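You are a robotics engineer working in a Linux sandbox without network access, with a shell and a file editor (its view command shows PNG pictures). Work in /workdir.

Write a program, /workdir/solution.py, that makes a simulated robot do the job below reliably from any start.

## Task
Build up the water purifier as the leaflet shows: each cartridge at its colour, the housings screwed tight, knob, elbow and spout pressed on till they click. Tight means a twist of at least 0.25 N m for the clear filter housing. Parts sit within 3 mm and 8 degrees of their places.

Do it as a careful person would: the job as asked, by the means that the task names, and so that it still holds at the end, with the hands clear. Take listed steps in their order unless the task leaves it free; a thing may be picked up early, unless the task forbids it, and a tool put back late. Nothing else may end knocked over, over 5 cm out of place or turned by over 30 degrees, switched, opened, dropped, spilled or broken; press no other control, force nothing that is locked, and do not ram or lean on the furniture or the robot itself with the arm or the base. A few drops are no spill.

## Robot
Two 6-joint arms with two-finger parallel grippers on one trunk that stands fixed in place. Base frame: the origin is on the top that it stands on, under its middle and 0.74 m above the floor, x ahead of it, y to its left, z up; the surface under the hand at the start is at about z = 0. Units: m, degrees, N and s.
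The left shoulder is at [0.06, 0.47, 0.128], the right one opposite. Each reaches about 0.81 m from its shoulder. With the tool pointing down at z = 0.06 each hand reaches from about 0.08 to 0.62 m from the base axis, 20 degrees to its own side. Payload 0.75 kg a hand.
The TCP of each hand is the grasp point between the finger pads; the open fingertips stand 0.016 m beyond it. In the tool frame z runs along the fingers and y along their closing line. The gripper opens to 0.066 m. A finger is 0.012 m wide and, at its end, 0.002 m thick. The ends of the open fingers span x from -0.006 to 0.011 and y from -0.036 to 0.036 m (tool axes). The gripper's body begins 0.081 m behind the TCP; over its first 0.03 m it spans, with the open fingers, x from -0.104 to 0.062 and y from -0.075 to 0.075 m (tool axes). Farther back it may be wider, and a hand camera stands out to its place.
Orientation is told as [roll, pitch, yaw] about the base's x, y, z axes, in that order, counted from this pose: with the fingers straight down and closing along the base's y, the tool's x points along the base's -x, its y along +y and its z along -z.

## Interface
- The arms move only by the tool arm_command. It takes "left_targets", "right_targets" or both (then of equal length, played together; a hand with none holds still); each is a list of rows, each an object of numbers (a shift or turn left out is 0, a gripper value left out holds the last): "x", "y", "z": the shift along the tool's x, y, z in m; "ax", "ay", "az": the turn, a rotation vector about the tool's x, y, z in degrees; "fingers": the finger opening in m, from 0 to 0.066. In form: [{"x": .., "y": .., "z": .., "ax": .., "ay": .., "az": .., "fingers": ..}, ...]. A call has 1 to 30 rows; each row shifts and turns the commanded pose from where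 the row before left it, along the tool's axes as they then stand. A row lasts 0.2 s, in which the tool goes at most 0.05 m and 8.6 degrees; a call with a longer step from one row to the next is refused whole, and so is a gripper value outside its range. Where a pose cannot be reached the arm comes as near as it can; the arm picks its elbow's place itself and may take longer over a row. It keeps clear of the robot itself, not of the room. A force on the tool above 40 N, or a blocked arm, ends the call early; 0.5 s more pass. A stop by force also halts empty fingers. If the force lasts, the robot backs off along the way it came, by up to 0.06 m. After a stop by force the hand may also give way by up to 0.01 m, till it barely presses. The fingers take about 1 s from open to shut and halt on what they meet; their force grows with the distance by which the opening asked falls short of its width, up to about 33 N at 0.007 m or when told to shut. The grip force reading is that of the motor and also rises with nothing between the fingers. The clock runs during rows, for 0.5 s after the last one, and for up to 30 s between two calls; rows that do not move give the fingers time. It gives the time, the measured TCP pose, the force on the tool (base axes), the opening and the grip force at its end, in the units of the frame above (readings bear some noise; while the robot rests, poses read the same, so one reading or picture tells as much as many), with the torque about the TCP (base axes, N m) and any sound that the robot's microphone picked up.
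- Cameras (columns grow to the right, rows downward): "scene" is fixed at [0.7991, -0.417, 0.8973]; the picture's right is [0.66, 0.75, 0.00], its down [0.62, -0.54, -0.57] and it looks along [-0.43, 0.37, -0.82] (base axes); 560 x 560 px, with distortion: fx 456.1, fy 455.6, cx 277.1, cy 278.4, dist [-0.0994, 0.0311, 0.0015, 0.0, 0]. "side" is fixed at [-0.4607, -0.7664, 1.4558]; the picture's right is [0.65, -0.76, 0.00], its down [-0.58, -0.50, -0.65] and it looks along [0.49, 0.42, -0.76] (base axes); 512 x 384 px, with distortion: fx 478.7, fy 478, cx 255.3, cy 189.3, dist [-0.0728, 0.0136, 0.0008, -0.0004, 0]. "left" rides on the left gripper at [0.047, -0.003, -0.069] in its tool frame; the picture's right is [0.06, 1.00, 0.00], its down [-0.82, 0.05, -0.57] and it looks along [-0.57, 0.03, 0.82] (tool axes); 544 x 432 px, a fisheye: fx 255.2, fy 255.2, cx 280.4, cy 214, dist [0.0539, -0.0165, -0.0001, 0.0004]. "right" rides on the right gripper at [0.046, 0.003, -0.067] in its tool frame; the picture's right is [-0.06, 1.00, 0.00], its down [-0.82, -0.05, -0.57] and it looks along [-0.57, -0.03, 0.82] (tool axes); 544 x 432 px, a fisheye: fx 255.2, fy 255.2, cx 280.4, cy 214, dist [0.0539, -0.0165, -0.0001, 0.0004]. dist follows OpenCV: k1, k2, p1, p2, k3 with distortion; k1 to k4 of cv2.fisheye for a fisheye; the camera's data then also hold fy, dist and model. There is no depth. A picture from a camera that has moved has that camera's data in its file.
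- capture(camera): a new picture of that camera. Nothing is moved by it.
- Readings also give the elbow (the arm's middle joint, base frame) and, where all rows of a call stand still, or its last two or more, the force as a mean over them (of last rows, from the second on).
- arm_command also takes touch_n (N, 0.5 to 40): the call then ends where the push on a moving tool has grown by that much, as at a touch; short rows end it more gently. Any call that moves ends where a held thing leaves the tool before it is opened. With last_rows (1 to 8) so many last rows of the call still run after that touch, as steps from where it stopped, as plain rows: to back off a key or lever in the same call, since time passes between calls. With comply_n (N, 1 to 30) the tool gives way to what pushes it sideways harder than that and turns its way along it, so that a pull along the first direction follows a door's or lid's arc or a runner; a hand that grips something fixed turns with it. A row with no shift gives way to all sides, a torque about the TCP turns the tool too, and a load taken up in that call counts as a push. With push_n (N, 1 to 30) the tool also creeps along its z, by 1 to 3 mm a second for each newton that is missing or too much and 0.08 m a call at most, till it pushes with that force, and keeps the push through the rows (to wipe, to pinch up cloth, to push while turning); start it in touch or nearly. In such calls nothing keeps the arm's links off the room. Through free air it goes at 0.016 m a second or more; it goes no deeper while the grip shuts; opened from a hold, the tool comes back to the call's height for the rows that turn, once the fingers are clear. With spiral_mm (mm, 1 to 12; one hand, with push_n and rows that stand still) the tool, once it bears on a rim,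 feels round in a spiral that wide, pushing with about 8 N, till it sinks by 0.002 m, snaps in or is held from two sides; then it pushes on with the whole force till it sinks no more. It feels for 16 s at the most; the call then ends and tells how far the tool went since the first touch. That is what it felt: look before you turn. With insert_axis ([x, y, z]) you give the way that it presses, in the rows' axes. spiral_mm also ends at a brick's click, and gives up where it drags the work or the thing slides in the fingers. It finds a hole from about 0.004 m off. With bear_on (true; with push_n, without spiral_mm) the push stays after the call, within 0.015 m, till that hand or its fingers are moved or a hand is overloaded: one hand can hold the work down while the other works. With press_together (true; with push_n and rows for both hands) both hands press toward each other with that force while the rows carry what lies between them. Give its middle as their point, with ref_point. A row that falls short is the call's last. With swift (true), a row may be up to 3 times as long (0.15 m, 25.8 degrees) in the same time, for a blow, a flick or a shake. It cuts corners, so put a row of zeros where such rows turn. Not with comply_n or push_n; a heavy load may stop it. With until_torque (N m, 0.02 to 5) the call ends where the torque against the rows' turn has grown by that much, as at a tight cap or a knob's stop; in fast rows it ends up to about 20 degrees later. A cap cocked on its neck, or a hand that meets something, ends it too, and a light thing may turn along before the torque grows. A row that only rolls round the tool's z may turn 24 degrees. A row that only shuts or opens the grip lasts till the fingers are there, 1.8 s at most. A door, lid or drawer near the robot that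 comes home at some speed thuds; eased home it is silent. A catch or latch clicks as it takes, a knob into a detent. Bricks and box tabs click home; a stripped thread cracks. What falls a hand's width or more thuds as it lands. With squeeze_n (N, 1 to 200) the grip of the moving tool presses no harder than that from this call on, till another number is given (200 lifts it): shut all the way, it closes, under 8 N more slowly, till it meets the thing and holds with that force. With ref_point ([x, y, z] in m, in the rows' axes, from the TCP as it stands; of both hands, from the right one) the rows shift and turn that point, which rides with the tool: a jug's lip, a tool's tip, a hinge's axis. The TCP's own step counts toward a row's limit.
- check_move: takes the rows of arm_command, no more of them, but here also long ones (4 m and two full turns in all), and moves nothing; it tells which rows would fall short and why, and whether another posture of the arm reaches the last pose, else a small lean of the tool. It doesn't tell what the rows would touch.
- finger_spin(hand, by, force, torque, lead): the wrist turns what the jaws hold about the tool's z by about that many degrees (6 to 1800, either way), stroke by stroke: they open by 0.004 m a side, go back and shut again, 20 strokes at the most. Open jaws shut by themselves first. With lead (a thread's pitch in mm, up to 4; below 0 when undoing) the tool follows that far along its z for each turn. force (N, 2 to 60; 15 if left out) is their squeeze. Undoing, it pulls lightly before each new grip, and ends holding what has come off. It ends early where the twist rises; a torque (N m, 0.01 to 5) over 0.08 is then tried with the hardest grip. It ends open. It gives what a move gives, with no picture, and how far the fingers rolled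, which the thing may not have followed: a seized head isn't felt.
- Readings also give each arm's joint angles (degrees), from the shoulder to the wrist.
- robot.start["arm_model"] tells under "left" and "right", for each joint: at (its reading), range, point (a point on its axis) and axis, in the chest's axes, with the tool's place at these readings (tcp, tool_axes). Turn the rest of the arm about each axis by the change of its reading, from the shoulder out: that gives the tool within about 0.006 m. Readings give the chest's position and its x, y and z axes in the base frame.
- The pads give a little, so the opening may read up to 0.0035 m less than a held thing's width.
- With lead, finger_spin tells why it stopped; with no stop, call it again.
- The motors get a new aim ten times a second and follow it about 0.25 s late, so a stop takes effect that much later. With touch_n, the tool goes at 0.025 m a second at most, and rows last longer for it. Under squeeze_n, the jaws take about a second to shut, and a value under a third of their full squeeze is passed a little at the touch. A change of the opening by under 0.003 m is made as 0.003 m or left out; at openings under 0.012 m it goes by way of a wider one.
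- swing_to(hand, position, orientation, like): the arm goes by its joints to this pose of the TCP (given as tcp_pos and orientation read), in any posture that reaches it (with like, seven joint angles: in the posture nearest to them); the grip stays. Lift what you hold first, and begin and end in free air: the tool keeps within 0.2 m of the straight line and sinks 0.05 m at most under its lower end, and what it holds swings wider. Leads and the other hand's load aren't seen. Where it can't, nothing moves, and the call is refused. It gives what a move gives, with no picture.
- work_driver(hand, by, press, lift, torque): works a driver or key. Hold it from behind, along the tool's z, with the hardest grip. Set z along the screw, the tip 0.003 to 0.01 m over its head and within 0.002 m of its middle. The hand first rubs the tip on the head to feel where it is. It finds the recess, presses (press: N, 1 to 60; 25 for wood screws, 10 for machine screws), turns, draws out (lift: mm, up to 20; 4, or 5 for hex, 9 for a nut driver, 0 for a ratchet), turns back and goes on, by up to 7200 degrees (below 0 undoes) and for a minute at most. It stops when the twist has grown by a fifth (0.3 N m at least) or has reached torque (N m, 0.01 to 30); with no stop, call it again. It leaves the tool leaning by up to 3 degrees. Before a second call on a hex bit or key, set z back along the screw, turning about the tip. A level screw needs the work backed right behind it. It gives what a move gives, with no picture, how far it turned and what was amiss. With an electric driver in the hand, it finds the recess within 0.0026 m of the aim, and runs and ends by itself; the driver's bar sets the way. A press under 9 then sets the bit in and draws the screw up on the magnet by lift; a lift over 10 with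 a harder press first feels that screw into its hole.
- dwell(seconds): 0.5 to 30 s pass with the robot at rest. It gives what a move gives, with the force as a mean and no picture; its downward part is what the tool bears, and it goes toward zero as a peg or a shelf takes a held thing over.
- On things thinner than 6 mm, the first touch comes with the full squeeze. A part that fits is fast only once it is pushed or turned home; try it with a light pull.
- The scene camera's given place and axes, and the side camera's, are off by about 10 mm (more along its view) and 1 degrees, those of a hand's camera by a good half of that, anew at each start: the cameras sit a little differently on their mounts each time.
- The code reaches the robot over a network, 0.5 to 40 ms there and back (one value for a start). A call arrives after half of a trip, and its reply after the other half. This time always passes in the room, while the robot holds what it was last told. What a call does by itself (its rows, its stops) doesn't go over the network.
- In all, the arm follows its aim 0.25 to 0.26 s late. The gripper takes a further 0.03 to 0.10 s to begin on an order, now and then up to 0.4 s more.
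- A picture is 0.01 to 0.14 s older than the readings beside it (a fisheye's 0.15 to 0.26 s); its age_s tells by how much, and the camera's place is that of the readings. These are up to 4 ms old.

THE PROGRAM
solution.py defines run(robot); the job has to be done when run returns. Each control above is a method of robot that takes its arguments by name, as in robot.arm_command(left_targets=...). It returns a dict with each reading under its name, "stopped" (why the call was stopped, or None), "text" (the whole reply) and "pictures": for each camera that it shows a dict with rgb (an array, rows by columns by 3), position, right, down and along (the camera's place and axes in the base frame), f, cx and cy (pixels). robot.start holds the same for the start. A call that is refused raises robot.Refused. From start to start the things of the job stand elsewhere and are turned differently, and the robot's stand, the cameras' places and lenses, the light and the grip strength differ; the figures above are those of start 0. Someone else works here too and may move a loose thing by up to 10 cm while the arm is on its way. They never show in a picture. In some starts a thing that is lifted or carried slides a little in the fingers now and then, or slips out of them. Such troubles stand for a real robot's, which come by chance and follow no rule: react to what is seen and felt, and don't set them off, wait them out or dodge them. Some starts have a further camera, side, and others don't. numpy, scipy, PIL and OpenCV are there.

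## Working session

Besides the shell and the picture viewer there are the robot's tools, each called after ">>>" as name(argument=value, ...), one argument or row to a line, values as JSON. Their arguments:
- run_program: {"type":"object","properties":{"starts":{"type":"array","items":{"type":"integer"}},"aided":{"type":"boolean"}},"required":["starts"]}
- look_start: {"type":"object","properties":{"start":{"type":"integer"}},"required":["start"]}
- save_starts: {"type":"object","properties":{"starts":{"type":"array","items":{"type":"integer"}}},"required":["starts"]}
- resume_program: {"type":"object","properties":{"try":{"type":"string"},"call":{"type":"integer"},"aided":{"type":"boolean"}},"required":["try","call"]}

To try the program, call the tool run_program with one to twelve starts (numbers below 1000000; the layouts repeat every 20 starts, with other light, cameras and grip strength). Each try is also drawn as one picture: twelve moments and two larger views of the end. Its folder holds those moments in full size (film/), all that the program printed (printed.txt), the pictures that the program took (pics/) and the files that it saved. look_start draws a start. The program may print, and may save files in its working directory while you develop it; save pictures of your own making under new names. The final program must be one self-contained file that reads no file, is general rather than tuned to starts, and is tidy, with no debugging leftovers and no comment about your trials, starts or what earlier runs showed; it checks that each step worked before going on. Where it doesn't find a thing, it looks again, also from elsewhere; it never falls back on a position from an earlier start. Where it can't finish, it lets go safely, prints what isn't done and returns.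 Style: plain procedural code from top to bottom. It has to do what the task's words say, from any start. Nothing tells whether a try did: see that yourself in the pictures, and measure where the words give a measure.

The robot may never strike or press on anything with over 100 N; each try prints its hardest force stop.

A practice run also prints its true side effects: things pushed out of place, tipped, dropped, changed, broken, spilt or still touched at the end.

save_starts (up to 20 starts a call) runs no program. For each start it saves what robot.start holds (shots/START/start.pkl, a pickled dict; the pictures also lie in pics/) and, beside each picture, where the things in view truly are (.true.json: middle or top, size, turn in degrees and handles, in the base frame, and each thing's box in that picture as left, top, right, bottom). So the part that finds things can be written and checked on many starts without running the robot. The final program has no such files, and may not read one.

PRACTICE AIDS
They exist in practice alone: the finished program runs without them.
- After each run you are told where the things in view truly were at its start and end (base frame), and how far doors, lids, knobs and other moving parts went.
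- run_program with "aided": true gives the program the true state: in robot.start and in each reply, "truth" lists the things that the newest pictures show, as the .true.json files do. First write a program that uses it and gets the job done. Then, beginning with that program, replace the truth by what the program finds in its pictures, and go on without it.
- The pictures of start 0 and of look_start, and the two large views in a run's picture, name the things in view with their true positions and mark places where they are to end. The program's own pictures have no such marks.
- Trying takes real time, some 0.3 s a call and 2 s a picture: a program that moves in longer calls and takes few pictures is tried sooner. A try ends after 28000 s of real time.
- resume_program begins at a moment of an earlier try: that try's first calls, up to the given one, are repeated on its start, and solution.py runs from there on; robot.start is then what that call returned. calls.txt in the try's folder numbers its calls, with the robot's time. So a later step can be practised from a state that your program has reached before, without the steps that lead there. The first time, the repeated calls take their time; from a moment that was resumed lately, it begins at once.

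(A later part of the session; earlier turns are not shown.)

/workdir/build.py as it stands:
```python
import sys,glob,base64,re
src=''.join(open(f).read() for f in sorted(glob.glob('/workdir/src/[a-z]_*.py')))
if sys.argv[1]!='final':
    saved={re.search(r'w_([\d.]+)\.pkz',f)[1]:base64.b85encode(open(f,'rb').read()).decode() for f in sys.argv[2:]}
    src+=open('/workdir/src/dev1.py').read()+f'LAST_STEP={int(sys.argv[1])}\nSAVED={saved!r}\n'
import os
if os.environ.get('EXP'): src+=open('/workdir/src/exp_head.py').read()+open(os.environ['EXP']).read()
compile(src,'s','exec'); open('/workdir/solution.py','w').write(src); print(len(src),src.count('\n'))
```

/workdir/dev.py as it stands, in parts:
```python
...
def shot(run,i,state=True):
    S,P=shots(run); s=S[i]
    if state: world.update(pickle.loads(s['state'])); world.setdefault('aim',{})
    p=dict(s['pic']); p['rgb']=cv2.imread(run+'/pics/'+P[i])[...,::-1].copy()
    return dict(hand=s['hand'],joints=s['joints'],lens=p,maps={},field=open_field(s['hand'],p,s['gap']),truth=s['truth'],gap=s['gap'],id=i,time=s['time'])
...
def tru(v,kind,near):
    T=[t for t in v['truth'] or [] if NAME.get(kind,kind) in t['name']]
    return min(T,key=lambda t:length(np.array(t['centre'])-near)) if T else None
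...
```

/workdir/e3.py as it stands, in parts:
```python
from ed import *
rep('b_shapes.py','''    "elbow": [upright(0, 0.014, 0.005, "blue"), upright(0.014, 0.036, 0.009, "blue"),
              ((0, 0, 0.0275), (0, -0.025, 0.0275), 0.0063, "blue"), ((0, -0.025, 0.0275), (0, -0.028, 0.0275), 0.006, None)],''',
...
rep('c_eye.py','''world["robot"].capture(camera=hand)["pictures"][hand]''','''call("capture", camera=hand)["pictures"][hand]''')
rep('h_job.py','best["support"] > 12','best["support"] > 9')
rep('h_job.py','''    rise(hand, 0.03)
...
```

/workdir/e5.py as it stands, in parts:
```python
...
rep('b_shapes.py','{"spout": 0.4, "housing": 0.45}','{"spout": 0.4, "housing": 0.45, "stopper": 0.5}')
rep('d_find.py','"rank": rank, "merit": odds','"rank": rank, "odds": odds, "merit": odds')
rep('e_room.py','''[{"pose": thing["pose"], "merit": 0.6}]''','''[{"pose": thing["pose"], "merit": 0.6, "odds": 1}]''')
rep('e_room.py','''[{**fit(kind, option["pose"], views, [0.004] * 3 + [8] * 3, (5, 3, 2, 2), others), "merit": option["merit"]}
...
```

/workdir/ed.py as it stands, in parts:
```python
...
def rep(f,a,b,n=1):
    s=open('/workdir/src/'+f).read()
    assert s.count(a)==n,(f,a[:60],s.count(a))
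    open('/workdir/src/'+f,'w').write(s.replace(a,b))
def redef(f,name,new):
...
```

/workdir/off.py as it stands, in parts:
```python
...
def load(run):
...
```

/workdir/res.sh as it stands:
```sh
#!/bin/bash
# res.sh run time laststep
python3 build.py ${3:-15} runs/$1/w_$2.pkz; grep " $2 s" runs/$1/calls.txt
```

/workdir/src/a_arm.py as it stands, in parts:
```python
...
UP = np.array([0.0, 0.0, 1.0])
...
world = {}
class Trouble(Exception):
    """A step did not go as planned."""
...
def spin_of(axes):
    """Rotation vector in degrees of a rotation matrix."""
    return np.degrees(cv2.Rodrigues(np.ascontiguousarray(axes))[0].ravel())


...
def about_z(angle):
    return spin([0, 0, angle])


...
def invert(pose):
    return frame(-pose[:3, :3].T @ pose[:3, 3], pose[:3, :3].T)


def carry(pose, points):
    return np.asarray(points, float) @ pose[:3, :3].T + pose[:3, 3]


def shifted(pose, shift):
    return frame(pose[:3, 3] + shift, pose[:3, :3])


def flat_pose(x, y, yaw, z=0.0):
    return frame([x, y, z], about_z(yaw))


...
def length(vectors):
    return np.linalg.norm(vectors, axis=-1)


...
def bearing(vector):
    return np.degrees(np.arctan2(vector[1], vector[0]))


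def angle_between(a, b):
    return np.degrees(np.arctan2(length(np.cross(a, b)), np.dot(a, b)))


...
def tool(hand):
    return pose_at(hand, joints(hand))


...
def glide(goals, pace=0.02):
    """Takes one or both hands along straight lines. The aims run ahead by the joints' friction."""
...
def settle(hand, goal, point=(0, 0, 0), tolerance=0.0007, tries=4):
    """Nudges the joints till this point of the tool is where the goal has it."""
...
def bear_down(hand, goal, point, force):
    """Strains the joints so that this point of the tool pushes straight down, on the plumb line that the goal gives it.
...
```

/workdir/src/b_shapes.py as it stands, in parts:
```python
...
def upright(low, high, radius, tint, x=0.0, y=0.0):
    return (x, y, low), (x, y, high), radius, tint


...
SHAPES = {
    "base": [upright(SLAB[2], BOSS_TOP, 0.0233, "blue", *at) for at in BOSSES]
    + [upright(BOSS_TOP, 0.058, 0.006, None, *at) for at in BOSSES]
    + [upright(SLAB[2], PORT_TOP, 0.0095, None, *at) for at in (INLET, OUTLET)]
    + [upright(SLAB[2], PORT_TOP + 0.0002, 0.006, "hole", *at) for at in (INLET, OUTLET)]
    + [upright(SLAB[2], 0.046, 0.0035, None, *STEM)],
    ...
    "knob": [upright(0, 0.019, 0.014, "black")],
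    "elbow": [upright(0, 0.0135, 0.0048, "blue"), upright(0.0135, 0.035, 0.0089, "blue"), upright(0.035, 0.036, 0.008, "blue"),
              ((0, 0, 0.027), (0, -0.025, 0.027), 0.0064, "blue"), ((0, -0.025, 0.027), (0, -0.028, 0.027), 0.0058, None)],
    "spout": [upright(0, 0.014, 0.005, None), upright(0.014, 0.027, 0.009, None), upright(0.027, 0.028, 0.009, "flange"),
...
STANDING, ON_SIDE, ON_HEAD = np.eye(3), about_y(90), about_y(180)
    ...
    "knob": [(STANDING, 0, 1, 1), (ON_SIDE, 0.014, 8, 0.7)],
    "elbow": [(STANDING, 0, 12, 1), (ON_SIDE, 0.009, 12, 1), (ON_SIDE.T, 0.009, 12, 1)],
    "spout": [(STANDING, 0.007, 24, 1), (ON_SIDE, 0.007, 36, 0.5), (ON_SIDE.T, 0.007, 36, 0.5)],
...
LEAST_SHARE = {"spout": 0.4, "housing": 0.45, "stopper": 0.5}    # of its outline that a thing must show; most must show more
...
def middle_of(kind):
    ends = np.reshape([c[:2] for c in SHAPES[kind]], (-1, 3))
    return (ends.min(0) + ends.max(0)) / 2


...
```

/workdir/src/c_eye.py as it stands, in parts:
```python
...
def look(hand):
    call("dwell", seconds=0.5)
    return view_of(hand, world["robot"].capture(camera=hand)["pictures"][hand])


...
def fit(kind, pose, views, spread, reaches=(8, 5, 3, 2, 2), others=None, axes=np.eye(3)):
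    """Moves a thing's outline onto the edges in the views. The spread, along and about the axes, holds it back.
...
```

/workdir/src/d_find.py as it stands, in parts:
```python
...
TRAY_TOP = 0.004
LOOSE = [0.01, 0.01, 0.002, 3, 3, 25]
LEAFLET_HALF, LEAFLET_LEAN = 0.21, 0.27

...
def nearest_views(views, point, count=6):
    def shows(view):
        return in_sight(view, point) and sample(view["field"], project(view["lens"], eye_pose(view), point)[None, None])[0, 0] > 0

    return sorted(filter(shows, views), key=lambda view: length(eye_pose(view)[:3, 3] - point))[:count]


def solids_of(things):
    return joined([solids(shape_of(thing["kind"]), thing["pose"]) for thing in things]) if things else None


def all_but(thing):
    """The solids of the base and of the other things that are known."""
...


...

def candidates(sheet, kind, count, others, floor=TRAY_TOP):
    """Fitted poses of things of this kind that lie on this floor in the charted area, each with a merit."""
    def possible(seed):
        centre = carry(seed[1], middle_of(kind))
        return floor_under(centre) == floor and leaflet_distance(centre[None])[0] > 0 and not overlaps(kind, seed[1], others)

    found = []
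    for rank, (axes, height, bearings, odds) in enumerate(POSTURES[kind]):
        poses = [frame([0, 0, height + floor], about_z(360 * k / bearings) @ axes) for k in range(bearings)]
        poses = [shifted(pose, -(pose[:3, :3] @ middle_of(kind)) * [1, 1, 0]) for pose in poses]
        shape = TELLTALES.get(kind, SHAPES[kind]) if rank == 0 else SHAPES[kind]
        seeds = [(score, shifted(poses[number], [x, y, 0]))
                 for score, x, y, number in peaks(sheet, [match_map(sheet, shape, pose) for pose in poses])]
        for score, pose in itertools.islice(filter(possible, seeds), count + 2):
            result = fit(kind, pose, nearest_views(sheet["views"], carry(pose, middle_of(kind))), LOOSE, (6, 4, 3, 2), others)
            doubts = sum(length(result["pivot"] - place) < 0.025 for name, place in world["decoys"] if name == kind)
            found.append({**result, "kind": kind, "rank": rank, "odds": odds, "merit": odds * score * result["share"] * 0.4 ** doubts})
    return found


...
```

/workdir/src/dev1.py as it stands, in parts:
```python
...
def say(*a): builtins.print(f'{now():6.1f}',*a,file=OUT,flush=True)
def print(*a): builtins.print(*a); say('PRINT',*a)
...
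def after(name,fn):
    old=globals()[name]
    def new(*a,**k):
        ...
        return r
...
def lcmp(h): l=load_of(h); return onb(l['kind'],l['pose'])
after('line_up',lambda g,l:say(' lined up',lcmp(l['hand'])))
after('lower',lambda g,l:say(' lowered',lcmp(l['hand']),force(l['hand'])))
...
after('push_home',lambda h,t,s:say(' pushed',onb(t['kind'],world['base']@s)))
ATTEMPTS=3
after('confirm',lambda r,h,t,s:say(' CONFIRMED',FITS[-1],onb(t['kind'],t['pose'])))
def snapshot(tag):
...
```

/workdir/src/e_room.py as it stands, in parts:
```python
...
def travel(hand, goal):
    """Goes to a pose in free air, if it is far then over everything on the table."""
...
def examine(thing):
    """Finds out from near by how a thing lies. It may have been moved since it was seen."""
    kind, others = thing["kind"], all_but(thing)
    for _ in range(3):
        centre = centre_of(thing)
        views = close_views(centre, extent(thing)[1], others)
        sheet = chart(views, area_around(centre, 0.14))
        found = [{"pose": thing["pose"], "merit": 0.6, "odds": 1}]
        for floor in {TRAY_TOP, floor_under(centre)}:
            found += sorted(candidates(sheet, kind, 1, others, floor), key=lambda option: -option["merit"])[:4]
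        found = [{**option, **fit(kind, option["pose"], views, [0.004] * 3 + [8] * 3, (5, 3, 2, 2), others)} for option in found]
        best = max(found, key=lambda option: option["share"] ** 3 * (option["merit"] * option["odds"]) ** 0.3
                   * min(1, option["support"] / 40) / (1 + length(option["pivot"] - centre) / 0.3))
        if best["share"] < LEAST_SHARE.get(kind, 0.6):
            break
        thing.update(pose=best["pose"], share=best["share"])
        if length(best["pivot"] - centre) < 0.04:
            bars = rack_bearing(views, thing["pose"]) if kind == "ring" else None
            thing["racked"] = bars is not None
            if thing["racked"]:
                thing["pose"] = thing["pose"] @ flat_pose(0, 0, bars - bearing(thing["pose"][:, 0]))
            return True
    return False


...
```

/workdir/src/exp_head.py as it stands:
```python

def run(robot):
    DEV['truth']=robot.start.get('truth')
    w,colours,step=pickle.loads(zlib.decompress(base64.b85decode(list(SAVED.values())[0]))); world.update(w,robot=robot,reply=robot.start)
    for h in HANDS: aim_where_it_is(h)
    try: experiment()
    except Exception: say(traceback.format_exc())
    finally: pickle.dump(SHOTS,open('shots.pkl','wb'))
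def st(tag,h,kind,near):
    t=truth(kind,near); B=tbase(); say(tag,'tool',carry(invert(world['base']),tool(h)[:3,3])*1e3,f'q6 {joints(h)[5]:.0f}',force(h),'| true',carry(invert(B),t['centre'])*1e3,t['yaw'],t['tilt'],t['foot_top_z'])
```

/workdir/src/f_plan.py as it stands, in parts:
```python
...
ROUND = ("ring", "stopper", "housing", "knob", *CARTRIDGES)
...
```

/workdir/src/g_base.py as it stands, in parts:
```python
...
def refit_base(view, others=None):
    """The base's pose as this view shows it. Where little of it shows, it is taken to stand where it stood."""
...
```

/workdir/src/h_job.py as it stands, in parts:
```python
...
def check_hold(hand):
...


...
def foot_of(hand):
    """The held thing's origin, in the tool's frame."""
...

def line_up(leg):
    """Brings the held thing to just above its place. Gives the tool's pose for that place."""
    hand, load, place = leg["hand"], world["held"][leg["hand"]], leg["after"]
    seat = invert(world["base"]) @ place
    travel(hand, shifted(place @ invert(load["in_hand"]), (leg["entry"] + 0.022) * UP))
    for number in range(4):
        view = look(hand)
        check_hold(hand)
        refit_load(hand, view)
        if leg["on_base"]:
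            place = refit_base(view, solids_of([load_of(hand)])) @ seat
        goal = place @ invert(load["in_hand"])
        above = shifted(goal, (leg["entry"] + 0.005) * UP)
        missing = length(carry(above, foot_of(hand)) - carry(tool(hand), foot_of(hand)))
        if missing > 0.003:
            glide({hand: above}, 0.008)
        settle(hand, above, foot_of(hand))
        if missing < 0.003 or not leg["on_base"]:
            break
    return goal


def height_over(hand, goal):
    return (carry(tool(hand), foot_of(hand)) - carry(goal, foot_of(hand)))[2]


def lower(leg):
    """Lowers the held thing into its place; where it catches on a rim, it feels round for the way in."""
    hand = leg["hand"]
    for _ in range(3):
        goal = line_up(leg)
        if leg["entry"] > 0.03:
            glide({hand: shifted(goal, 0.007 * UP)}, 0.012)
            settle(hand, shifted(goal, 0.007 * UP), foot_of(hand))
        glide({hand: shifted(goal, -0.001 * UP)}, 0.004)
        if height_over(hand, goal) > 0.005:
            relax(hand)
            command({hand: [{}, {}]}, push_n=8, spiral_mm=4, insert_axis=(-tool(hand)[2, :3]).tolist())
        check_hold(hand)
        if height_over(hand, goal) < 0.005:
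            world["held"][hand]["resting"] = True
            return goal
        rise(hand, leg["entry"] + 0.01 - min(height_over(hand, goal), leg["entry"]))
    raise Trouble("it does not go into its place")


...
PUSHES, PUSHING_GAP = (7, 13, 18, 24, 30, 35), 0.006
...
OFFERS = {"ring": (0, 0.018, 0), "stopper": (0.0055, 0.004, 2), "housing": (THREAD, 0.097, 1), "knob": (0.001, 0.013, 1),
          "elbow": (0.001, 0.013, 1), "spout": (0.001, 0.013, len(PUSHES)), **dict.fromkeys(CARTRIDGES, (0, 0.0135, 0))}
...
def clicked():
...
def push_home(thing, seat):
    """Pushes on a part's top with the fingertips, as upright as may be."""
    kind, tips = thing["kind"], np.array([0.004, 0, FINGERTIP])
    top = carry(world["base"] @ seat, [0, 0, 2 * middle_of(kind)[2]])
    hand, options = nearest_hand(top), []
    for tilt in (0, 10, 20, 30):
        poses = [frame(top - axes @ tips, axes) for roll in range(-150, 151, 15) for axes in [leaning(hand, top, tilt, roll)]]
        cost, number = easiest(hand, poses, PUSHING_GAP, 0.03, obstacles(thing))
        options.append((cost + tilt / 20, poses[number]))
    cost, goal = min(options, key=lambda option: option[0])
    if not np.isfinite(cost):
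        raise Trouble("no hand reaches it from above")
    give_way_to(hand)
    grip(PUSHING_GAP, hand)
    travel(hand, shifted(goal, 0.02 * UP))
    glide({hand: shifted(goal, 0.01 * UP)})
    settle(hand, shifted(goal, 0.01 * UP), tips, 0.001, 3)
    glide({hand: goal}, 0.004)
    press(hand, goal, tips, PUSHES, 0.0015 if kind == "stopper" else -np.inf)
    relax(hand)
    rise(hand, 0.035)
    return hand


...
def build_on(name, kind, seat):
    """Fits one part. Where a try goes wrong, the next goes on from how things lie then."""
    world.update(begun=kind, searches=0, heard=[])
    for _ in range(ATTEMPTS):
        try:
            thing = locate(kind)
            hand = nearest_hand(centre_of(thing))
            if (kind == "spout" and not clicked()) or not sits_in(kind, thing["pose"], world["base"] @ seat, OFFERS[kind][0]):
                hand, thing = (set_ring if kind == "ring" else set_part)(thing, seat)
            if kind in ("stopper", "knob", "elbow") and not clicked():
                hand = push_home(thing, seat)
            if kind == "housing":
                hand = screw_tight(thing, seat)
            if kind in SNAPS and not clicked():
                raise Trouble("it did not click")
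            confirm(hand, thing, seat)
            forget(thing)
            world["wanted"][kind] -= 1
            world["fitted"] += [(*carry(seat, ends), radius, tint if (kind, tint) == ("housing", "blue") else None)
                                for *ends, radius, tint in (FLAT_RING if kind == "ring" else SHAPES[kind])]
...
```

View /workdir/m.png

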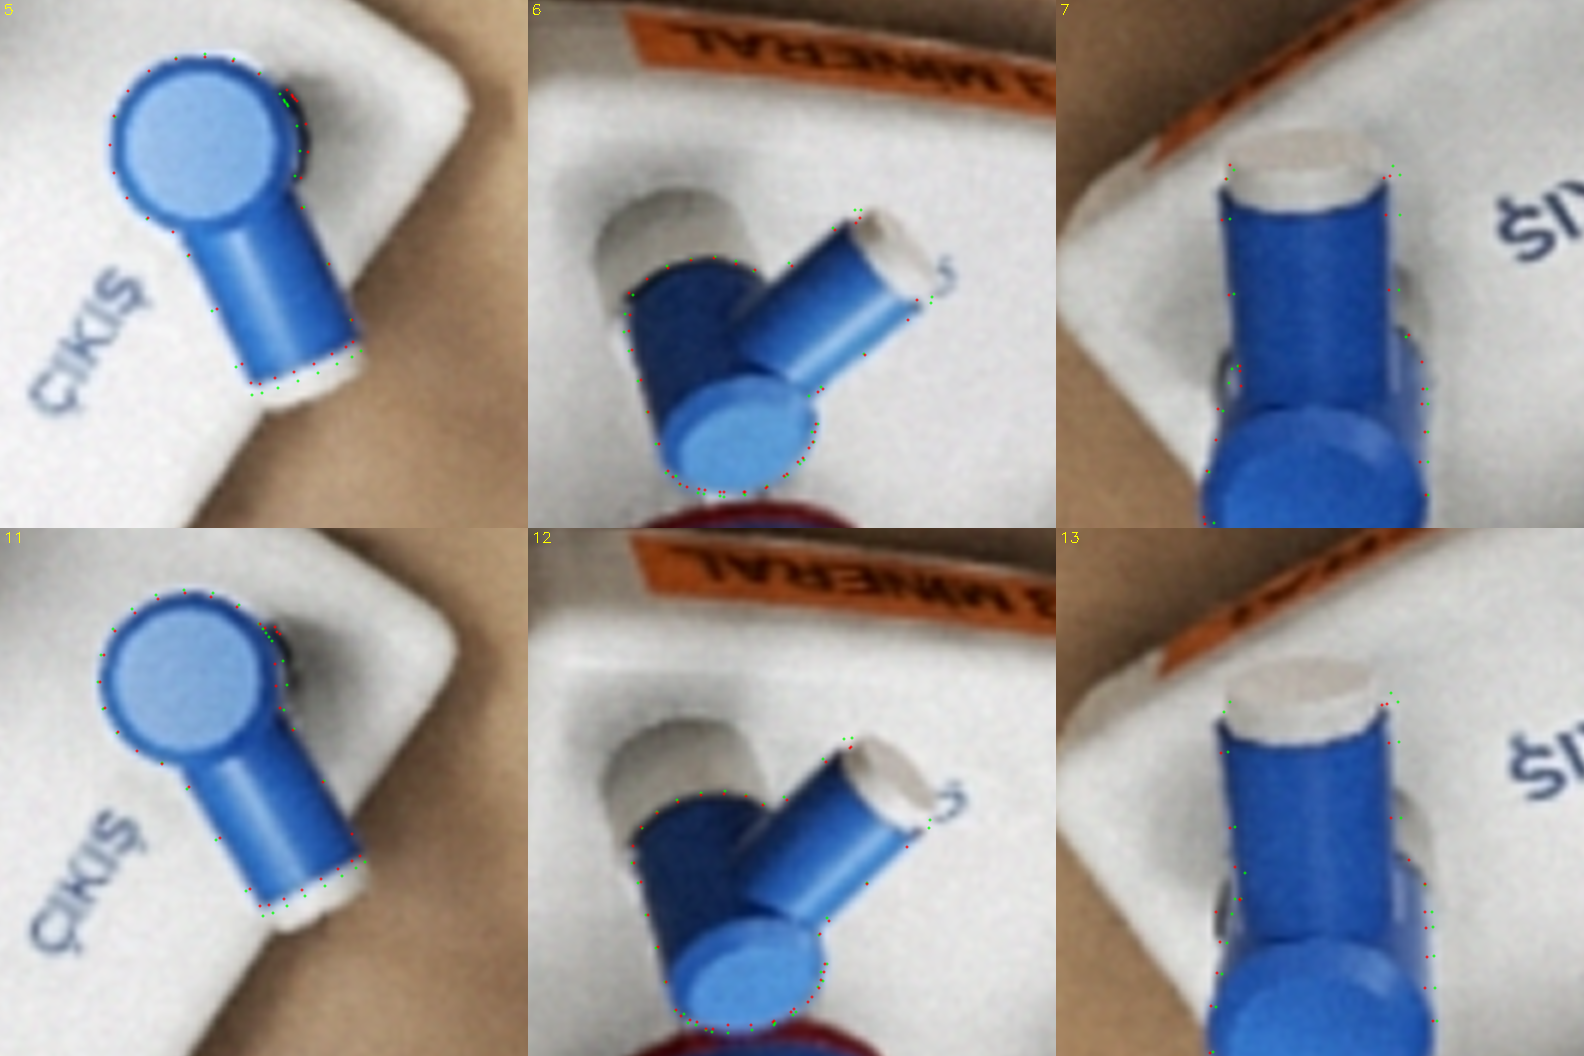

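```bash
cd /workdir && cat > t36.py <<'EOF'
exec(open('dev.py').read())
D=[]
for R,ii,j in (('runs/029_start45',(5,6,7),7),('runs/028_start45',(11,12,13),13),('runs/028_start45',(6,7,8),8),('runs/029_start45',(0,1,2),2),('runs/029_start45',(15,16),17)):
    shot(R,j); t=[t for t in world['things'] if t['kind']=='elbow'][0]; oth=all_but(t); V=[shot(R,i) for i in ii]; 
    T=tru(V[0],'elbow',0); P=t['pose']
    if T['tilt']<10: P=flat_pose(*t['pose'][:2,3],T['yaw'],0.03); P=shifted(P,(carry(t['pose'],[0,0,.03])-carry(P,[0,0,.03]))*[1,1,0])
    D.append((R,j,V,P,oth))
for end,r0,z0,rb,zb in [(.025,.0064,.027,.0089,.0135),(.024,.0064,.027,.0089,.0135),(.024,.0062,.027,.0089,.0135),(.024,.0062,.0275,.0089,.0135),(.024,.0062,.027,.0089,.013),(.024,.0062,.027,.0087,.0135),(.0245,.0062,.0275,.0088,.0135),(.0235,.0062,.027,.0088,.0135)]:
    SHAPES['elbow']=[upright(0, zb, 0.0048, "blue"), upright(zb, 0.035, rb, "blue"), upright(0.035, 0.036, 0.008, "blue"),((0, 0, z0), (0, -end, z0), r0, "blue"), ((0, -end, z0), (0, -end-0.003, z0), 0.0058, None)]
    s=''
    for R,j,V,P,oth in D:
        shot(R,j); r=fit('elbow',P,V[:2],[0.004]*3+[8]*3,(5,3,2,2),oth); s+=f"| {r['share']:.2f} {np.round(r['pose'][2,:3]*57,1)} "
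    print(end,r0,z0,rb,zb,s)
EOF
python3 t36.py
```

```text
0.025 0.0064 0.027 0.0089 0.0135 | 0.95 [ 4.8 -2.9 56.7] | 1.00 [ 5.1 -2.5 56.7] | 0.87 [56.6  5.8 -3.6] | 0.89 [56.6  6.9 -0.9] | 0.91 [56.6  6.2 -3.5] 
0.024 0.0064 0.027 0.0089 0.0135 | 0.96 [ 3.4 -1.6 56.9] | 0.96 [ 3.3 -1.2 56.9] | 0.88 [56.6  6.3  0.1] | 0.88 [56.7  6.   0.9] | 0.98 [56.6  6.5 -0.2] 
0.024 0.0062 0.027 0.0089 0.0135 | 0.97 [ 3.1 -1.7 56.9] | 0.96 [ 2.9 -1.  56.9] | 0.85 [56.7  5.8  0.3] | 0.88 [56.7  5.6  1.1] | 0.98 [56.7  6.2  0.6] 
0.024 0.0062 0.0275 0.0089 0.0135 | 0.96 [ 3.2 -1.2 56.9] | 0.92 [ 0.2  0.2 57. ] | 0.86 [56.7  5.4 -0.8] | 0.87 [56.7  5.4  0.6] | 0.98 [56.7  5.8 -0.8] 
0.024 0.0062 0.027 0.0089 0.013 | 0.96 [ 3.  -1.5 56.9] | 0.92 [ 1.  -0.6 57. ] | 0.86 [56.7  5.8  0.4] | 0.82 [56.6  6.4  3.1] | 0.92 [56.6  6.2  1. ] 
0.024 0.0062 0.027 0.0087 0.0135 | 0.96 [ 4.4 -2.2 56.8] | 0.96 [ 3.9 -1.7 56.8] | 0.88 [56.7  5.7  0.4] | 0.91 [56.6  6.1  2.6] | 0.97 [56.6  6.3  1.3] 
0.0245 0.0062 0.0275 0.0088 0.0135 | 0.93 [ 4.9 -1.9 56.8] | 0.94 [ 1.7 -1.  57. ] | 0.85 [56.7  6.  -1.1] | 0.84 [56.7  5.4 -0.1] | 0.97 [56.6  6.  -2.2] 
0.0235 0.0062 0.027 0.0088 0.0135 | 0.95 [ 3.4 -1.5 56.9] | 0.94 [ 3.  -1.7 56.9] | 0.84 [56.7  5.3  0.8] | 0.86 [56.6  5.9  2.7] | 0.93 [56.7  5.7  1.4] 
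```

```bash
cd /workdir && grep -H -B1 -A1 "  spiral" runs/02[1-6]*/out.txt | cut -c1-250 | head -30; grep -h "lined up\|lowered" runs/02[2-5]*/out.txt | cut -c1-170
```

```text
runs/023_start45/out.txt- 591.1  lined up onbase [ -0.6  27.8 145.6] t0.3 | true [  0.   28.1 145. ] y145 t8 z[0.134, 0.157]
runs/023_start45/out.txt: 600.7   spiral .0161, -0.4811, 0.4301] left joints allow a turn about the tool's z of: [170.0, -170.0] the left tool went since the first touch: [-0.0096, 0.0, -0.0019] chest position: [0.0, -0.0, 0.1281] chest axes: [[1.0, 
runs/023_start45/out.txt- 603.2   load #38 [(0.46, 11), (0.0, 0), (0.0, 0)] d [0. 0. 0.] [0. 0. 0.]
--
runs/023_start45/out.txt- 621.0   ! arm_command stopped in row 2 (left hand): it sank and bears again, or is held from two sides; the commanded pose is now th 
runs/023_start45/out.txt: 621.0   spiral rst touch: [-0.006, 0.001, -0.0157] chest position: [0.0, -0.0, 0.1281] chest axes: [[1.0, 0.0, 0.0], [0.0, 1.0, 0.0], [0.0, 0.0, 1.0]] stopped in row 2 (left hand): it sank and bears again, or is held from tw
runs/023_start45/out.txt- 621.0  lowered onbase [ -4.4  26.4 127.4] t1.9 | true [ -2.7  24.9 131. ] y146 t3 z[0.121, 0.141] F[5.5, -11.0, 7.6] T[0.4, 0.25, 0.01] g0.0362
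 286.5  lined up onbase [-85.3  29.6  67.7] t9.9 | true [-85.5  29.2  68. ] y-56 t11 z[0.06, 0.075]
 472.8  lined up onbase [-91.2  27.   67.3] t10.0 | true [-90.4  27.7  66. ] y-31 t10 z[0.058, 0.075]
 282.5  lined up onbase [-85.8  29.7  67.9] t9.5 | true [-85.3  30.1  67. ] y-60 t10 z[0.059, 0.074]
 317.3  lined up onbase [ 2.1 29.6 67.5] t9.8 | true [ 2.  29.2 66. ] y-59 t10 z[0.059, 0.073]
 353.3  lined up onbase [88.5 30.7 65. ] t9.8 | true [89.1 30.3 64. ] y-44 t11 z[0.056, 0.072]
 393.2  lined up onbase [-87.6  28.  104.5] t0.1 | true [-87.1  27.  104. ] y177 t0 z[0.062, 0.147]
 394.7  lowered onbase [-88.5  28.1  86.8] t0.2 | true [-88.2  27.9  87. ] y178 t0 z[0.044, 0.129] F[0.6, -2.0, 9.1] T[0.29, 0.23, -0.03] g0.036
 417.3  lined up onbase [-85.   28.6  67.4] t9.7 | true [-85.   27.1  67. ] y-75 t11 z[0.059, 0.075]
 450.1  lined up onbase [ 1.8 29.4 68. ] t8.7 | true [ 2.  29.1 67. ] y-56 t10 z[0.06, 0.074]
 621.3  lined up onbase [90.7 29.5 67.8] t9.4 | true [91.  29.2 66. ] y107 t10 z[0.058, 0.074]
 722.5  lined up onbase [-88.1  28.1 105.9] t0.1 | true [-89.1  28.9 108. ] y11 t1 z[0.065, 0.152]
 724.3  lowered onbase [-88.1  27.7  87.2] t0.3 | true [-89.   27.9  90. ] y11 t1 z[0.047, 0.133] F[-0.3, -3.1, 4.4] T[0.31, -0.01, -0.02] g0.0367
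 768.3  lined up onbase [-88.5  28.4 105.5] t0.2 | true [-89.1  28.9 109. ] y10 t1 z[0.066, 0.152]
 770.1  lowered onbase [-88.7  28.3  86.8] t0.3 | true [-89.   27.9  90. ] y10 t1 z[0.047, 0.133] F[0.4, -3.1, 4.5] T[0.31, -0.05, 0.0] g0.0365
 311.3  lined up onbase [-86.2  29.6  68.4] t9.4 | true [-85.3  29.8  68. ] y-58 t10 z[0.06, 0.075]
 343.9  lined up onbase [ 2.3 29.9 67.9] t9.9 | true [ 3.4 29.6 68. ] y-57 t12 z[0.06, 0.076]
 382.5  lined up onbase [91.  30.1 68.7] t9.7 | true [90.9 31.3 71. ] y-35 t15 z[0.061, 0.08]
 485.7  lined up onbase [-88.8  27.  104.5] t0.3 | true [-89.1  28.4 104. ] y-97 t0 z[0.062, 0.147]
 487.2  lowered onbase [-87.6  27.9  87.4] t0.4 | true [-88.1  28.5  87. ] y-96 t0 z[0.045, 0.13] F[-0.1, -0.7, 4.4] T[0.23, 0.09, 0.03] g0.0363
 397.4  lined up onbase [-87.8  27.5 104.7] t0.0 | true [-87.2  28.  103. ] y177 t1 z[0.06, 0.146]
 398.9  lowered onbase [-88.7  26.7  88.6] t0.2 | true [-88.1  26.9  87. ] y177 t2 z[0.044, 0.13] F[1.7, -4.3, 12.8] T[0.38, 0.0, -0.07] g0.0361
 433.3  lined up onbase [ -1.4  28.2 103.6] t0.4 | true [ -1.  28. 103.] y-75 t1 z[0.06, 0.146]
 434.8  lowered onbase [-0.6 27.9 88.3] t0.1 | true [ 0.  28.1 88. ] y-75 t0 z[0.045, 0.13] F[0.9, -2.5, 3.8] T[0.34, 0.13, -0.02] g0.0372
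 467.7  lined up onbase [ 87.   27.9 105.7] t0.2 | true [ 88.4  26.2 104. ] y-120 t2 z[0.061, 0.147]
 469.5  lowered onbase [87.3 27.8 88.6] t0.3 | true [88.4 26.2 87. ] y-120 t1 z[0.044, 0.13] F[8.0, -13.2, 9.1] T[0.35, 0.29, 0.03] g0.0363
 499.8  lined up onbase [-88.2  27.  144.2] t1.1 | true [-88.2  28.9 147. ] y57 t1 z[0.138, 0.157]
 501.0  lowered onbase [-87.7  26.1 133.8] t0.3 | true [-88.2  27.9 137. ] y57 t0 z[0.127, 0.146] F[3.2, -14.3, 1.9] T[0.32, 0.17, 0.01] g0.0306
 542.4  lined up onbase [ -0.9  27.6 144.6] t0.0 | true [  1.2  25.1 147. ] y176 t1 z[0.137, 0.156]
 543.5  lowered onbase [ -1.   27.3 136.2] t0.1 | true [  1.2  25.1 138. ] y176 t1 z[0.129, 0.147] F[-0.1, -2.0, 6.5] T[0.34, 0.06, 0.02] g0.0302
 591.1  lined up onbase [ -0.6  27.8 145.6] t0.3 | true [  0.   28.1 145. ] y145 t8 z[0.134, 0.157]
 606.1  lined up onbase [ -0.5  28.  144.5] t0.3 | true [  1.1  27.1 145. ] y144 t4 z[0.135, 0.156]
 621.0  lowered onbase [ -4.4  26.4 127.4] t1.9 | true [ -2.7  24.9 131. ] y146 t3 z[0.121, 0.141] F[5.5, -11.0, 7.6] T[0.4, 0.25, 0.01] g0.0362
 563.5  lined up onbase [ -2.5  28.4 144.8] t0.0 | true [ -3.1  29.9 144. ] y130 t2 z[0.135, 0.154]
 564.6  lowered onbase [ -2.7  27.1 138.5] t0.5 | true [ -3.   27.9 138. ] y130 t1 z[0.129, 0.148] F[1.1, -4.6, 8.3] T[0.3, 0.21, 0.03] g0.0302
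 611.0  lined up onbase [ 87.   28.3 144.4] t0.2 | true [ 87.3  27.2 144. ] y175 t1 z[0.134, 0.153]
 612.1  lowered onbase [ 86.6  28.6 136.5] t0.4 | true [ 86.3  27.1 136. ] y175 t1 z[0.127, 0.145] F[9.0, -13.2, 5.0] T[0.32, 0.09, 0.01] g0.0302
 613.6  lined up onbase [ 87.4  28.2 146.2] t0.3 | true [ 87.3  27.2 146. ] y154 t1 z[0.136, 0.155]
 614.9  lowered onbase [ 87.1  28.4 136.4] t0.1 | true [ 87.3  27.2 136. ] y154 t1 z[0.127, 0.145] F[4.3, -8.4, 8.2] T[0.32, 0.14, 0.0] g0.0302
 677.5  lined up onbase [-88.7  26.3 203. ] t0.2 | true [-88.1  26.9 208. ] y53 t1 z[0.15, 0.266]
 681.2  lowered onbase [-89.1  25.2  99.5] t0.2 | true [-88.   25.9 105. ] y53 t1 z[0.047, 0.162] F[0.4, 1.4, 4.3] T[-0.23, 0.08, 0.23] g0.0543
```

```bash
cd /workdir && cat > e4.py <<'EOF'
from ed import *
rep('b_shapes.py','''    "elbow": [upright(0, 0.0135, 0.0048, "blue"), upright(0.0135, 0.035, 0.0089, "blue"), upright(0.035, 0.036, 0.008, "blue"),
              ((0, 0, 0.027), (0, -0.025, 0.027), 0.0064, "blue"), ((0, -0.025, 0.027), (0, -0.028, 0.027), 0.0058, None)],''',
'''    "elbow": [upright(0, 0.0133, 0.0048, "blue"), upright(0.0133, 0.035, 0.0089, "blue"), upright(0.035, 0.036, 0.008, "blue"),
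              ((0, 0, 0.0273), (0, -0.024, 0.0273), 0.0063, "blue"), ((0, -0.024, 0.0273), (0, -0.027, 0.0273), 0.0058, None)],''')
rep('b_shapes.py','''(ON_SIDE, 0.009, 12, 1), (ON_SIDE.T, 0.009, 12, 1)],''','''(ON_SIDE @ about_z(6), 0.009, 12, 1), (ON_SIDE.T @ about_z(-6), 0.009, 12, 1)],''')
rep('d_find.py','LOOSE = [0.01, 0.01, 0.002, 3, 3, 25]\n','')
rep('d_find.py','''            result = fit(kind, pose, nearest_views(sheet["views"], carry(pose, middle_of(kind))), LOOSE, (6, 4, 3, 2), others)''',
'''            views = nearest_views(sheet["views"], carry(pose, middle_of(kind)))
            result = fit(kind, pose, views, [0.01, 0.01, 0.002, wobble(kind) / 3, wobble(kind) / 3, 25], (6, 4, 3, 2), others)''')
rep('d_find.py','''def candidates(''','''def wobble(kind):
    """By how many degrees a resting thing may lean from its posture."""
    return 2 if kind in ("elbow", "knob") else 8


def candidates(''')
rep('e_room.py','''        found = [{**option, **fit(kind, option["pose"], views, [0.004] * 3 + [8] * 3, (5, 3, 2, 2), others)} for option in found]''',
'''        spread = [0.004, 0.004, 0.004, wobble(kind), wobble(kind), 8]
        found = [{**option, **fit(kind, option["pose"], views, spread, (5, 3, 2, 2), others)} for option in found]''')
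rep('h_job.py','''def line_up(leg):
    """Brings the held thing to just above its place. Gives the tool's pose for that place."""''','''def line_up(leg, aside=(0, 0, 0)):
    """Brings the held thing to just above its place, or a little aside in the fingers' level axes. Gives the tool's goal."""''')
rep('h_job.py','''        goal = place @ invert(load["in_hand"])
''','''        goal = shifted(place @ invert(load["in_hand"]), about_z(bearing(tool(hand)[:, 1]) - 90) @ aside)
''')
rep('h_job.py','''    travel(hand, shifted(place @ invert(load["in_hand"]), (leg["entry"] + 0.022) * UP))
    for number in range(4):''','''    travel(hand, shifted(place @ invert(load["in_hand"]), (leg["entry"] + 0.022) * UP))
    for _ in range(4):''')
redef('h_job.py','height_over','''
def sinks_to(hand, goal, height, pace=0.004):
    """Lowers the held thing to this height over its goal. Tells whether it came along."""
    glide({hand: shifted(goal, height * UP)}, pace)
    check_hold(hand)
    return (carry(tool(hand), foot_of(hand)) - carry(goal, foot_of(hand)))[2] < height + 0.0055
''')
redef('h_job.py','lower','''
def lower(leg):
    """Lowers the held thing into its place; where it meets a rim, it is lifted and tried a little aside."""
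    hand, entry = leg["hand"], leg["entry"]
    for aside in 0.0018 * np.array([(0, 0, 0), (1, 0, 0), (-1, 0, 0), (0, 1, 0), (0, -1, 0)]):
        goal = line_up(leg, aside)
        free = entry < 0.012 or sinks_to(hand, goal, entry - 0.008)
        if free and entry > 0.03:
            free = sinks_to(hand, goal, 0.007, 0.012)
            if free:
                settle(hand, shifted(goal, 0.007 * UP), foot_of(hand))
        if free and sinks_to(hand, goal, -0.001):
            world["held"][hand]["resting"] = True
            return goal
        glide({hand: shifted(goal, (entry + 0.022) * UP)}, 0.008)
    raise Trouble("it does not go into its place")
''')
redef('h_job.py','press','''
def press(hand, goal, point, forces, enough=lambda force, height: False):
    """Pushes down ever harder and steers against a drift aside, till it clicks or that is enough."""
    aim = goal
    for force in forces:
        bear_down(hand, aim, point, force)
        off = carry(tool(hand), point) - carry(goal, point)
        aim = shifted(aim, -0.6 * off * [1, 1, 0])
        if clicked() or enough(force, off[2]):
            return
''')
rep('h_job.py','''    press(hand, goal, tips, PUSHES, 0.0015 if kind == "stopper" else -np.inf)''','''    press(hand, goal, tips, PUSHES, lambda force, height: height < (0.0015 if kind == "stopper" and force > 20 else -0.007))''')
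redef('h_job.py','sits_in','''
def sits_in(kind, pose, seat, higher=0.0, slack=1.0):
    """Whether a part sits in its seat, or by up to so much higher."""
    off = invert(seat) @ pose
    shift = carry(off, middle_of(kind)) - middle_of(kind)
    turn = angle_between(off[:3, 2], UP) if kind in ROUND else length(spin_of(off[:3, :3]))
    return length(shift - np.clip(shift[2], 0, higher) * UP) < 0.003 * slack and turn < 7.5 * slack
''')
redef('h_job.py','confirm','''
def confirm(hand, thing, seat, higher=0.0, slack=1.0):
    """Looks whether a part sits in its seat: first from where the hand is, in doubt from two more sides."""
    kind, view = thing["kind"], look(hand)
    thing["pose"] = shifted(world["base"] @ seat, higher * UP)
    place = refit_base(view, solids_of([thing])) @ seat
    found = fit(kind, shifted(place, higher * UP), [view], [0.002, 0.002, 0.003, 3, 3, 5], (8, 5, 3, 2), all_but(thing))
    if found["share"] > LEAST_SHARE.get(kind, 0.6) and sits_in(kind, found["pose"], place, higher, slack):
        return
    if not (examine(thing) and sits_in(kind, thing["pose"], world["base"] @ seat, higher, slack)):
        raise Trouble("it does not sit right")
''')
rep('h_job.py','''                hand, thing = (set_ring if kind == "ring" else set_part)(thing, seat)
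''','''                hand, thing = (set_ring if kind == "ring" else set_part)(thing, seat)
                if kind in ("knob", "elbow"):
                    confirm(hand, thing, seat, OFFERS[kind][0], 1.5)
''')
rep('dev1.py',"after('line_up',lambda g,l:","after('line_up',lambda g,l,a=0:")
rep('dev1.py',"lambda r,h,t,s:say(' CONFIRMED'","lambda r,h,t,s,*a:say(' CONFIRMED' if not a else ' placed'")
EOF
python3 e4.py;  ./res.sh 028_start45 1146.7
```

```text
964750 2029
957 1146.7 s dwell
958 1146.7 s capture
```

>>> resume_program(
  try="028_start45",
  call=957,
  aided=true,
)

```text
start 45: the program ran to its end; ended at 1280 s after 138 calls; force stops 0; side effects: none; picture: runs/030_start45/film.png
truly, at the start (base frame, m): purifier base middle [0.381, -0.048, 0.029], turned 2.0 degrees; red sealing ring middle [0.31, 0.323, 0.013], turned -90.0 degrees; white filter cartridge middle [0.51, 0.21, 0.047], turned 162.0 degrees; blue cartridge stopper middle [0.559, 0.298, 0.01], turned -157.0 degrees; red sealing ring middle [0.31, 0.235, 0.013], turned -90.0 degrees; black filter cartridge middle [0.48, 0.147, 0.047], turned -90.0 degrees; blue cartridge stopper middle [0.418, 0.22, 0.013], turned 102.0 degrees; red sealing ring middle [0.31, 0.147, 0.013], turned -90.0 degrees; orange filter cartridge middle [0.48, 0.323, 0.047], turned -90.0 degrees; blue cartridge stopper middle [0.472, 0.088, 0.009], turned 159.0 degrees; clear filter housing middle [0.448, -0.286, 0.032], turned -44.0 degrees; clear filter housing middle [0.51, -0.448, 0.032], turned 78.0 degrees; clear filter housing middle [0.522, -0.583, 0.028], turned 143.0 degrees; blue inlet elbow middle [0.377, -0.371, 0.012], turned 1.0 degrees; black flow knob middle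 [0.303, -0.546, 0.01], turned 126.0 degrees; swan neck spout middle [0.359, -0.305, 0.076], turned -90.0 degrees
truly, at the end (base frame, m): purifier base middle [0.249, -0.003, 0.029], turned -3.0 degrees; red sealing ring middle [0.338, 0.019, 0.032], turned -47.0 degrees; white filter cartridge middle [0.163, 0.03, 0.087], turned 175.0 degrees; blue cartridge stopper middle [0.251, 0.025, 0.13], turned 127.0 degrees; red sealing ring middle [0.25, 0.025, 0.032], turned -61.0 degrees; black filter cartridge middle [0.251, 0.025, 0.087], turned -78.0 degrees; blue cartridge stopper middle [0.163, 0.03, 0.13], turned 54.0 degrees; red sealing ring middle [0.162, 0.03, 0.032], turned -63.0 degrees; orange filter cartridge middle [0.338, 0.019, 0.087], turned -124.0 degrees; blue cartridge stopper middle [0.338, 0.02, 0.13], turned 150.0 degrees; clear filter housing middle [0.338, 0.02, 0.091], turned -84.0 degrees; clear filter housing middle [0.162, 0.03, 0.091], turned 39.0 degrees; clear filter housing middle [0.25, 0.025, 0.091], turned -74.0 degrees; blue inlet elbow middle [0.133, -0.052, 0.048], turned -7.0 degrees; black flow knob middle [0.246, -0.047, 0.044], turned 109.0 degrees; swan neck spout middle [0.356, -0.076, 0.095], turned -4.0 degrees
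The purifier is built up.
```

```bash
cd /workdir && cat runs/030_start45/out.txt | cut -c1-230
```

```text
1146.7 ===== elbow cpu 0 calls 0 pics 0
1154.3  examine #0 True elbow [ 381.3 -372.    12.3] y2 t90 | err [ 3.5 -0.5  0.3] y1.0 t90 share 0.90  
1154.3  plan right cost 8.4 final False tilts 30 60 point [  0. -12.  27.]
1166.3  picked #2 ('elbow', 0.76, 39) elbow [ 379.4 -372.1   45.7] y2 t90 | err [ 2.6 -0.7 -0.3] y3.0 t90 g 0.04
1173.4   load #3 [(0.59, 23), (0.59, 23), (0.13, 5)] d [ 2.4  0.1 -0.1] [-0.1 -0.1  0.3]
1173.4   base #3 (0.8, 77) 96 d [ 0.6 -0.4  0.7] 0.1
1176.2   load #4 [(0.58, 21), (0.29, 11), (0.09, 3)] d [-0.7  0.3  0.9] [-0.2 -0.1  0.1]
1176.2   base #4 (0.95, 72) 76 d [0.7 0.2 0.5] 0.3
1179.1  lined up onbase [106.  -55.2  69.2] t0.2 | true [105.  -54.6  70. ] y-31 t1 z[0.052, 0.089]
1181.5  lowered onbase [106.6 -54.6  53.1] t0.5 | true [106.  -54.5  54. ] y-31 t0 z[0.036, 0.073] F[1.7, -0.6, 5.4] T[0.02, 0.3, 0.22] g0.04
1184.2  released onbase [106.6 -54.6  53.1] t0.5 | true [105.  -54.6  48. ] y-31 t0 z[0.03, 0.066]
1190.0  examine #5 True elbow [352.2 -65.2  48. ] y-35 t1 | err [ 0.4 -1.8 -0. ] y-34.0 t0 share 0.92  
1190.0  plan right cost 1.2 final True tilts 15 15 point [ 0.  0. 27.]
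1199.1  picked #7 ('elbow', 0.8, 33) elbow [351.8 -65.7  79.1] y-34 t1 | err [ 0.  -2.3 -1.9] y-34.0 t1 g 0.0166
1203.5   load #8 [(0.94, 17), (0.16, 3), (0.04, 1)] d [-1.1 -0.2 -0.9] [-0.  -0.1  0.2]
1203.5   base #8 (0.94, 49) 52 d [ 0.1 -0.8  0.2] 0.4
1207.3   load #9 [(0.62, 8), (0.29, 4), (0.26, 5)] d [0. 0. 0.] [0. 0. 0.]
1207.3   base #9 (0.96, 23) 24 d [1.1 0.2 0.2] 0.3
1210.1  lined up onbase [-111.2  -57.9   65.7] t0.2 | true [-113.3  -54.    66. ] y-1 t0 z[0.048, 0.084]
1215.4   load #10 [(0.76, 13), (0.05, 1), (0.25, 5)] d [-1.3 -0.4 -0.4] [-0.2  0.4 -0.2]
1215.4   base #10 (0.81, 29) 36 d [ 1.1 -0.5  0. ] 0.3
1217.5   load #11 [(0.62, 10), (0.18, 2), (0.17, 3)] d [ 0.1  0.  -0.1] [ 0.  -0.6  0. ]
1217.5   base #11 (0.96, 22) 23 d [ 1.2 -0.1 -0.1] 0.3
1219.7  lined up onbase [-110.2  -55.9   66.7] t0.1 | true [-112.3  -54.    70. ] y-1 t10 z[0.048, 0.091]
1222.1  lowered onbase [-110.5  -54.5   51. ] t0.7 | true [-113.4  -53.    54. ] y-2 t10 z[0.033, 0.075] F[0.1, -2.9, 9.2] T[-0.01, 0.11, 0.0] g0.0166
1223.2   bear 7 [0.2 0.3 0.3] F[1.4, 5.6, 4.4] T[0.45, -0.03, -0.04] g0.0166 [0.031, 0.071]
1226.1  released onbase [-110.4  -56.    49.2] t0.2 | true [-114.2  -56.1   49. ] y-4 t5 z[0.029, 0.069]
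1227.1   base #12 (0.97, 36) 37 d [ 1.3  0.1 -0. ] 0.2
1227.1  placed ('elbow', 0.78, 32) onbase [-112.   -57.5   49. ] t0.0 | true [-114.2  -56.1   49. ] y-4 t5 z[0.029, 0.069]
1232.8   bear 7 [1.6 2.1 2.5] F[1.9, 7.2, 9.9] T[0.29, -0.19, 0.03] g0.0053 [0.031, 0.067]
1233.7   bear 13 [2.5 2.8 2.4] F[2.3, 12.6, 17.7] T[-0.09, -0.2, 0.06] g0.0053 [0.03, 0.067]
1234.6   ! arm_command  snap
1234.6   bear 18 [3.4 3.3 1.4] F[3.5, 15.5, 19.0] T[-0.32, -0.03, 0.0] g0.0052 [0.03, 0.066]
1236.5  pushed onbase [-112.   -57.5   48. ] t0.0 | true [-113.3  -55.    48. ] y-4 t0 z[0.03, 0.066]
1237.5   base #13 (0.96, 22) 23 d [ 0.6 -0.6 -0.4] 0.0
1237.5  CONFIRMED ('elbow', 0.95, 38) onbase [-112.   -57.5   48. ] t0.0 | true [-113.3  -55.    48. ] y-4 t0 z[0.03, 0.066]
1237.5 ===== spout cpu 5 calls 81 pics 14
1244.3  examine #14 True spout [ 359.1 -305.7   75.8] y-93 t4 | err [-0.7 -0.2 -0.2] y-90.0 t3 share 0.62  
1244.3  plan right cost 0.4 final True tilts 4 0 point [ 0.  0. 60.]
1254.5  picked #16 ('spout', 0.68, 19) spout [ 356.9 -306.9  103.1] y-91 t4 | err [-1.9 -0.4 -1.9] y-91.0 t3 g 0.0078
1259.9   load #17 [(0.25, 2), (0.22, 2), (0.08, 1)] d [0. 0. 0.] [0. 0. 0.]
1259.9   base #17 (0.94, 17) 18 d [ 0.9 -1.3 -0.4] 0.1
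1263.2   load #18 [(0.25, 2), (0.25, 2), (0.1, 1)] d [0. 0. 0.] [0. 0. 0.]
1263.2   base #18 (0.88, 14) 16 d [-0.7  0.1  0.2] 0.2
1265.0   load #19 [(0.25, 2), (0.25, 2), (0.2, 2)] d [0. 0. 0.] [0. 0. 0.]
1265.0   base #19 (0.94, 17) 18 d [ 1.1 -1.1 -0.4] 0.0
1265.8  lined up onbase [113.5 -69.9 111.3] t0.1 | true [111.6 -66.2 112. ] y0 t1 z[0.046, 0.178]
1268.0  lowered onbase [113.6 -69.8  95.8] t0.3 | true [111.6 -66.2  97. ] y0 t1 z[0.031, 0.163] F[6.6, 9.1, 10.2] T[-0.36, 0.28, 0.01] g0.0078
1268.9   bear 7 [-0.4 -0.8  2.4] F[-3.2, -4.4, 6.6] T[0.24, -0.4, -0.01] g0.0079 [0.031, 0.162]
1270.0   bear 13 [-0.9 -1.9  0.7] F[0.7, 0.0, 15.4] T[-0.04, -0.03, -0.01] g0.0079 [0.031, 0.162]
1270.9   bear 18 [-1.8 -4.2 -6.3] F[0.8, -0.3, 16.0] T[-0.11, 0.04, 0.05] g0.0079 [0.03, 0.162]
1272.2   ! arm_command  snap
1272.2   bear 24 [ -2.6  -6.8 -14.8] F[-2.0, -2.3, 19.6] T[-1.72, -0.01, 0.0] g0.0078 [0.029, 0.161]
1275.9  released onbase [112.7 -71.6  79.2] t1.6 | true [110.7 -67.3  95. ] y-1 t0 z[0.03, 0.161]
1277.0   base #20 (0.96, 47) 49 d [ 0.4 -0.9 -0.4] 0.1
1277.0  CONFIRMED ('spout', 0.7, 21) onbase [112.  -68.5  92.8] t0.0 | true [110.7 -67.3  95. ] y-1 t0 z[0.03, 0.161]
1279.6 PRINT The purifier is built up.
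1279.6 END cpu 7 calls 117 pics 21
```

```bash
cd /workdir && sed -i 's/^ATTEMPTS=3/ATTEMPTS=5/' src/dev1.py && python3 build.py 15 && du -sh runs && df -h . | tail -1
```

```text
102055 2029
1.6G	runs
/dev/vda        252G  3.1G   79G   4% /
```

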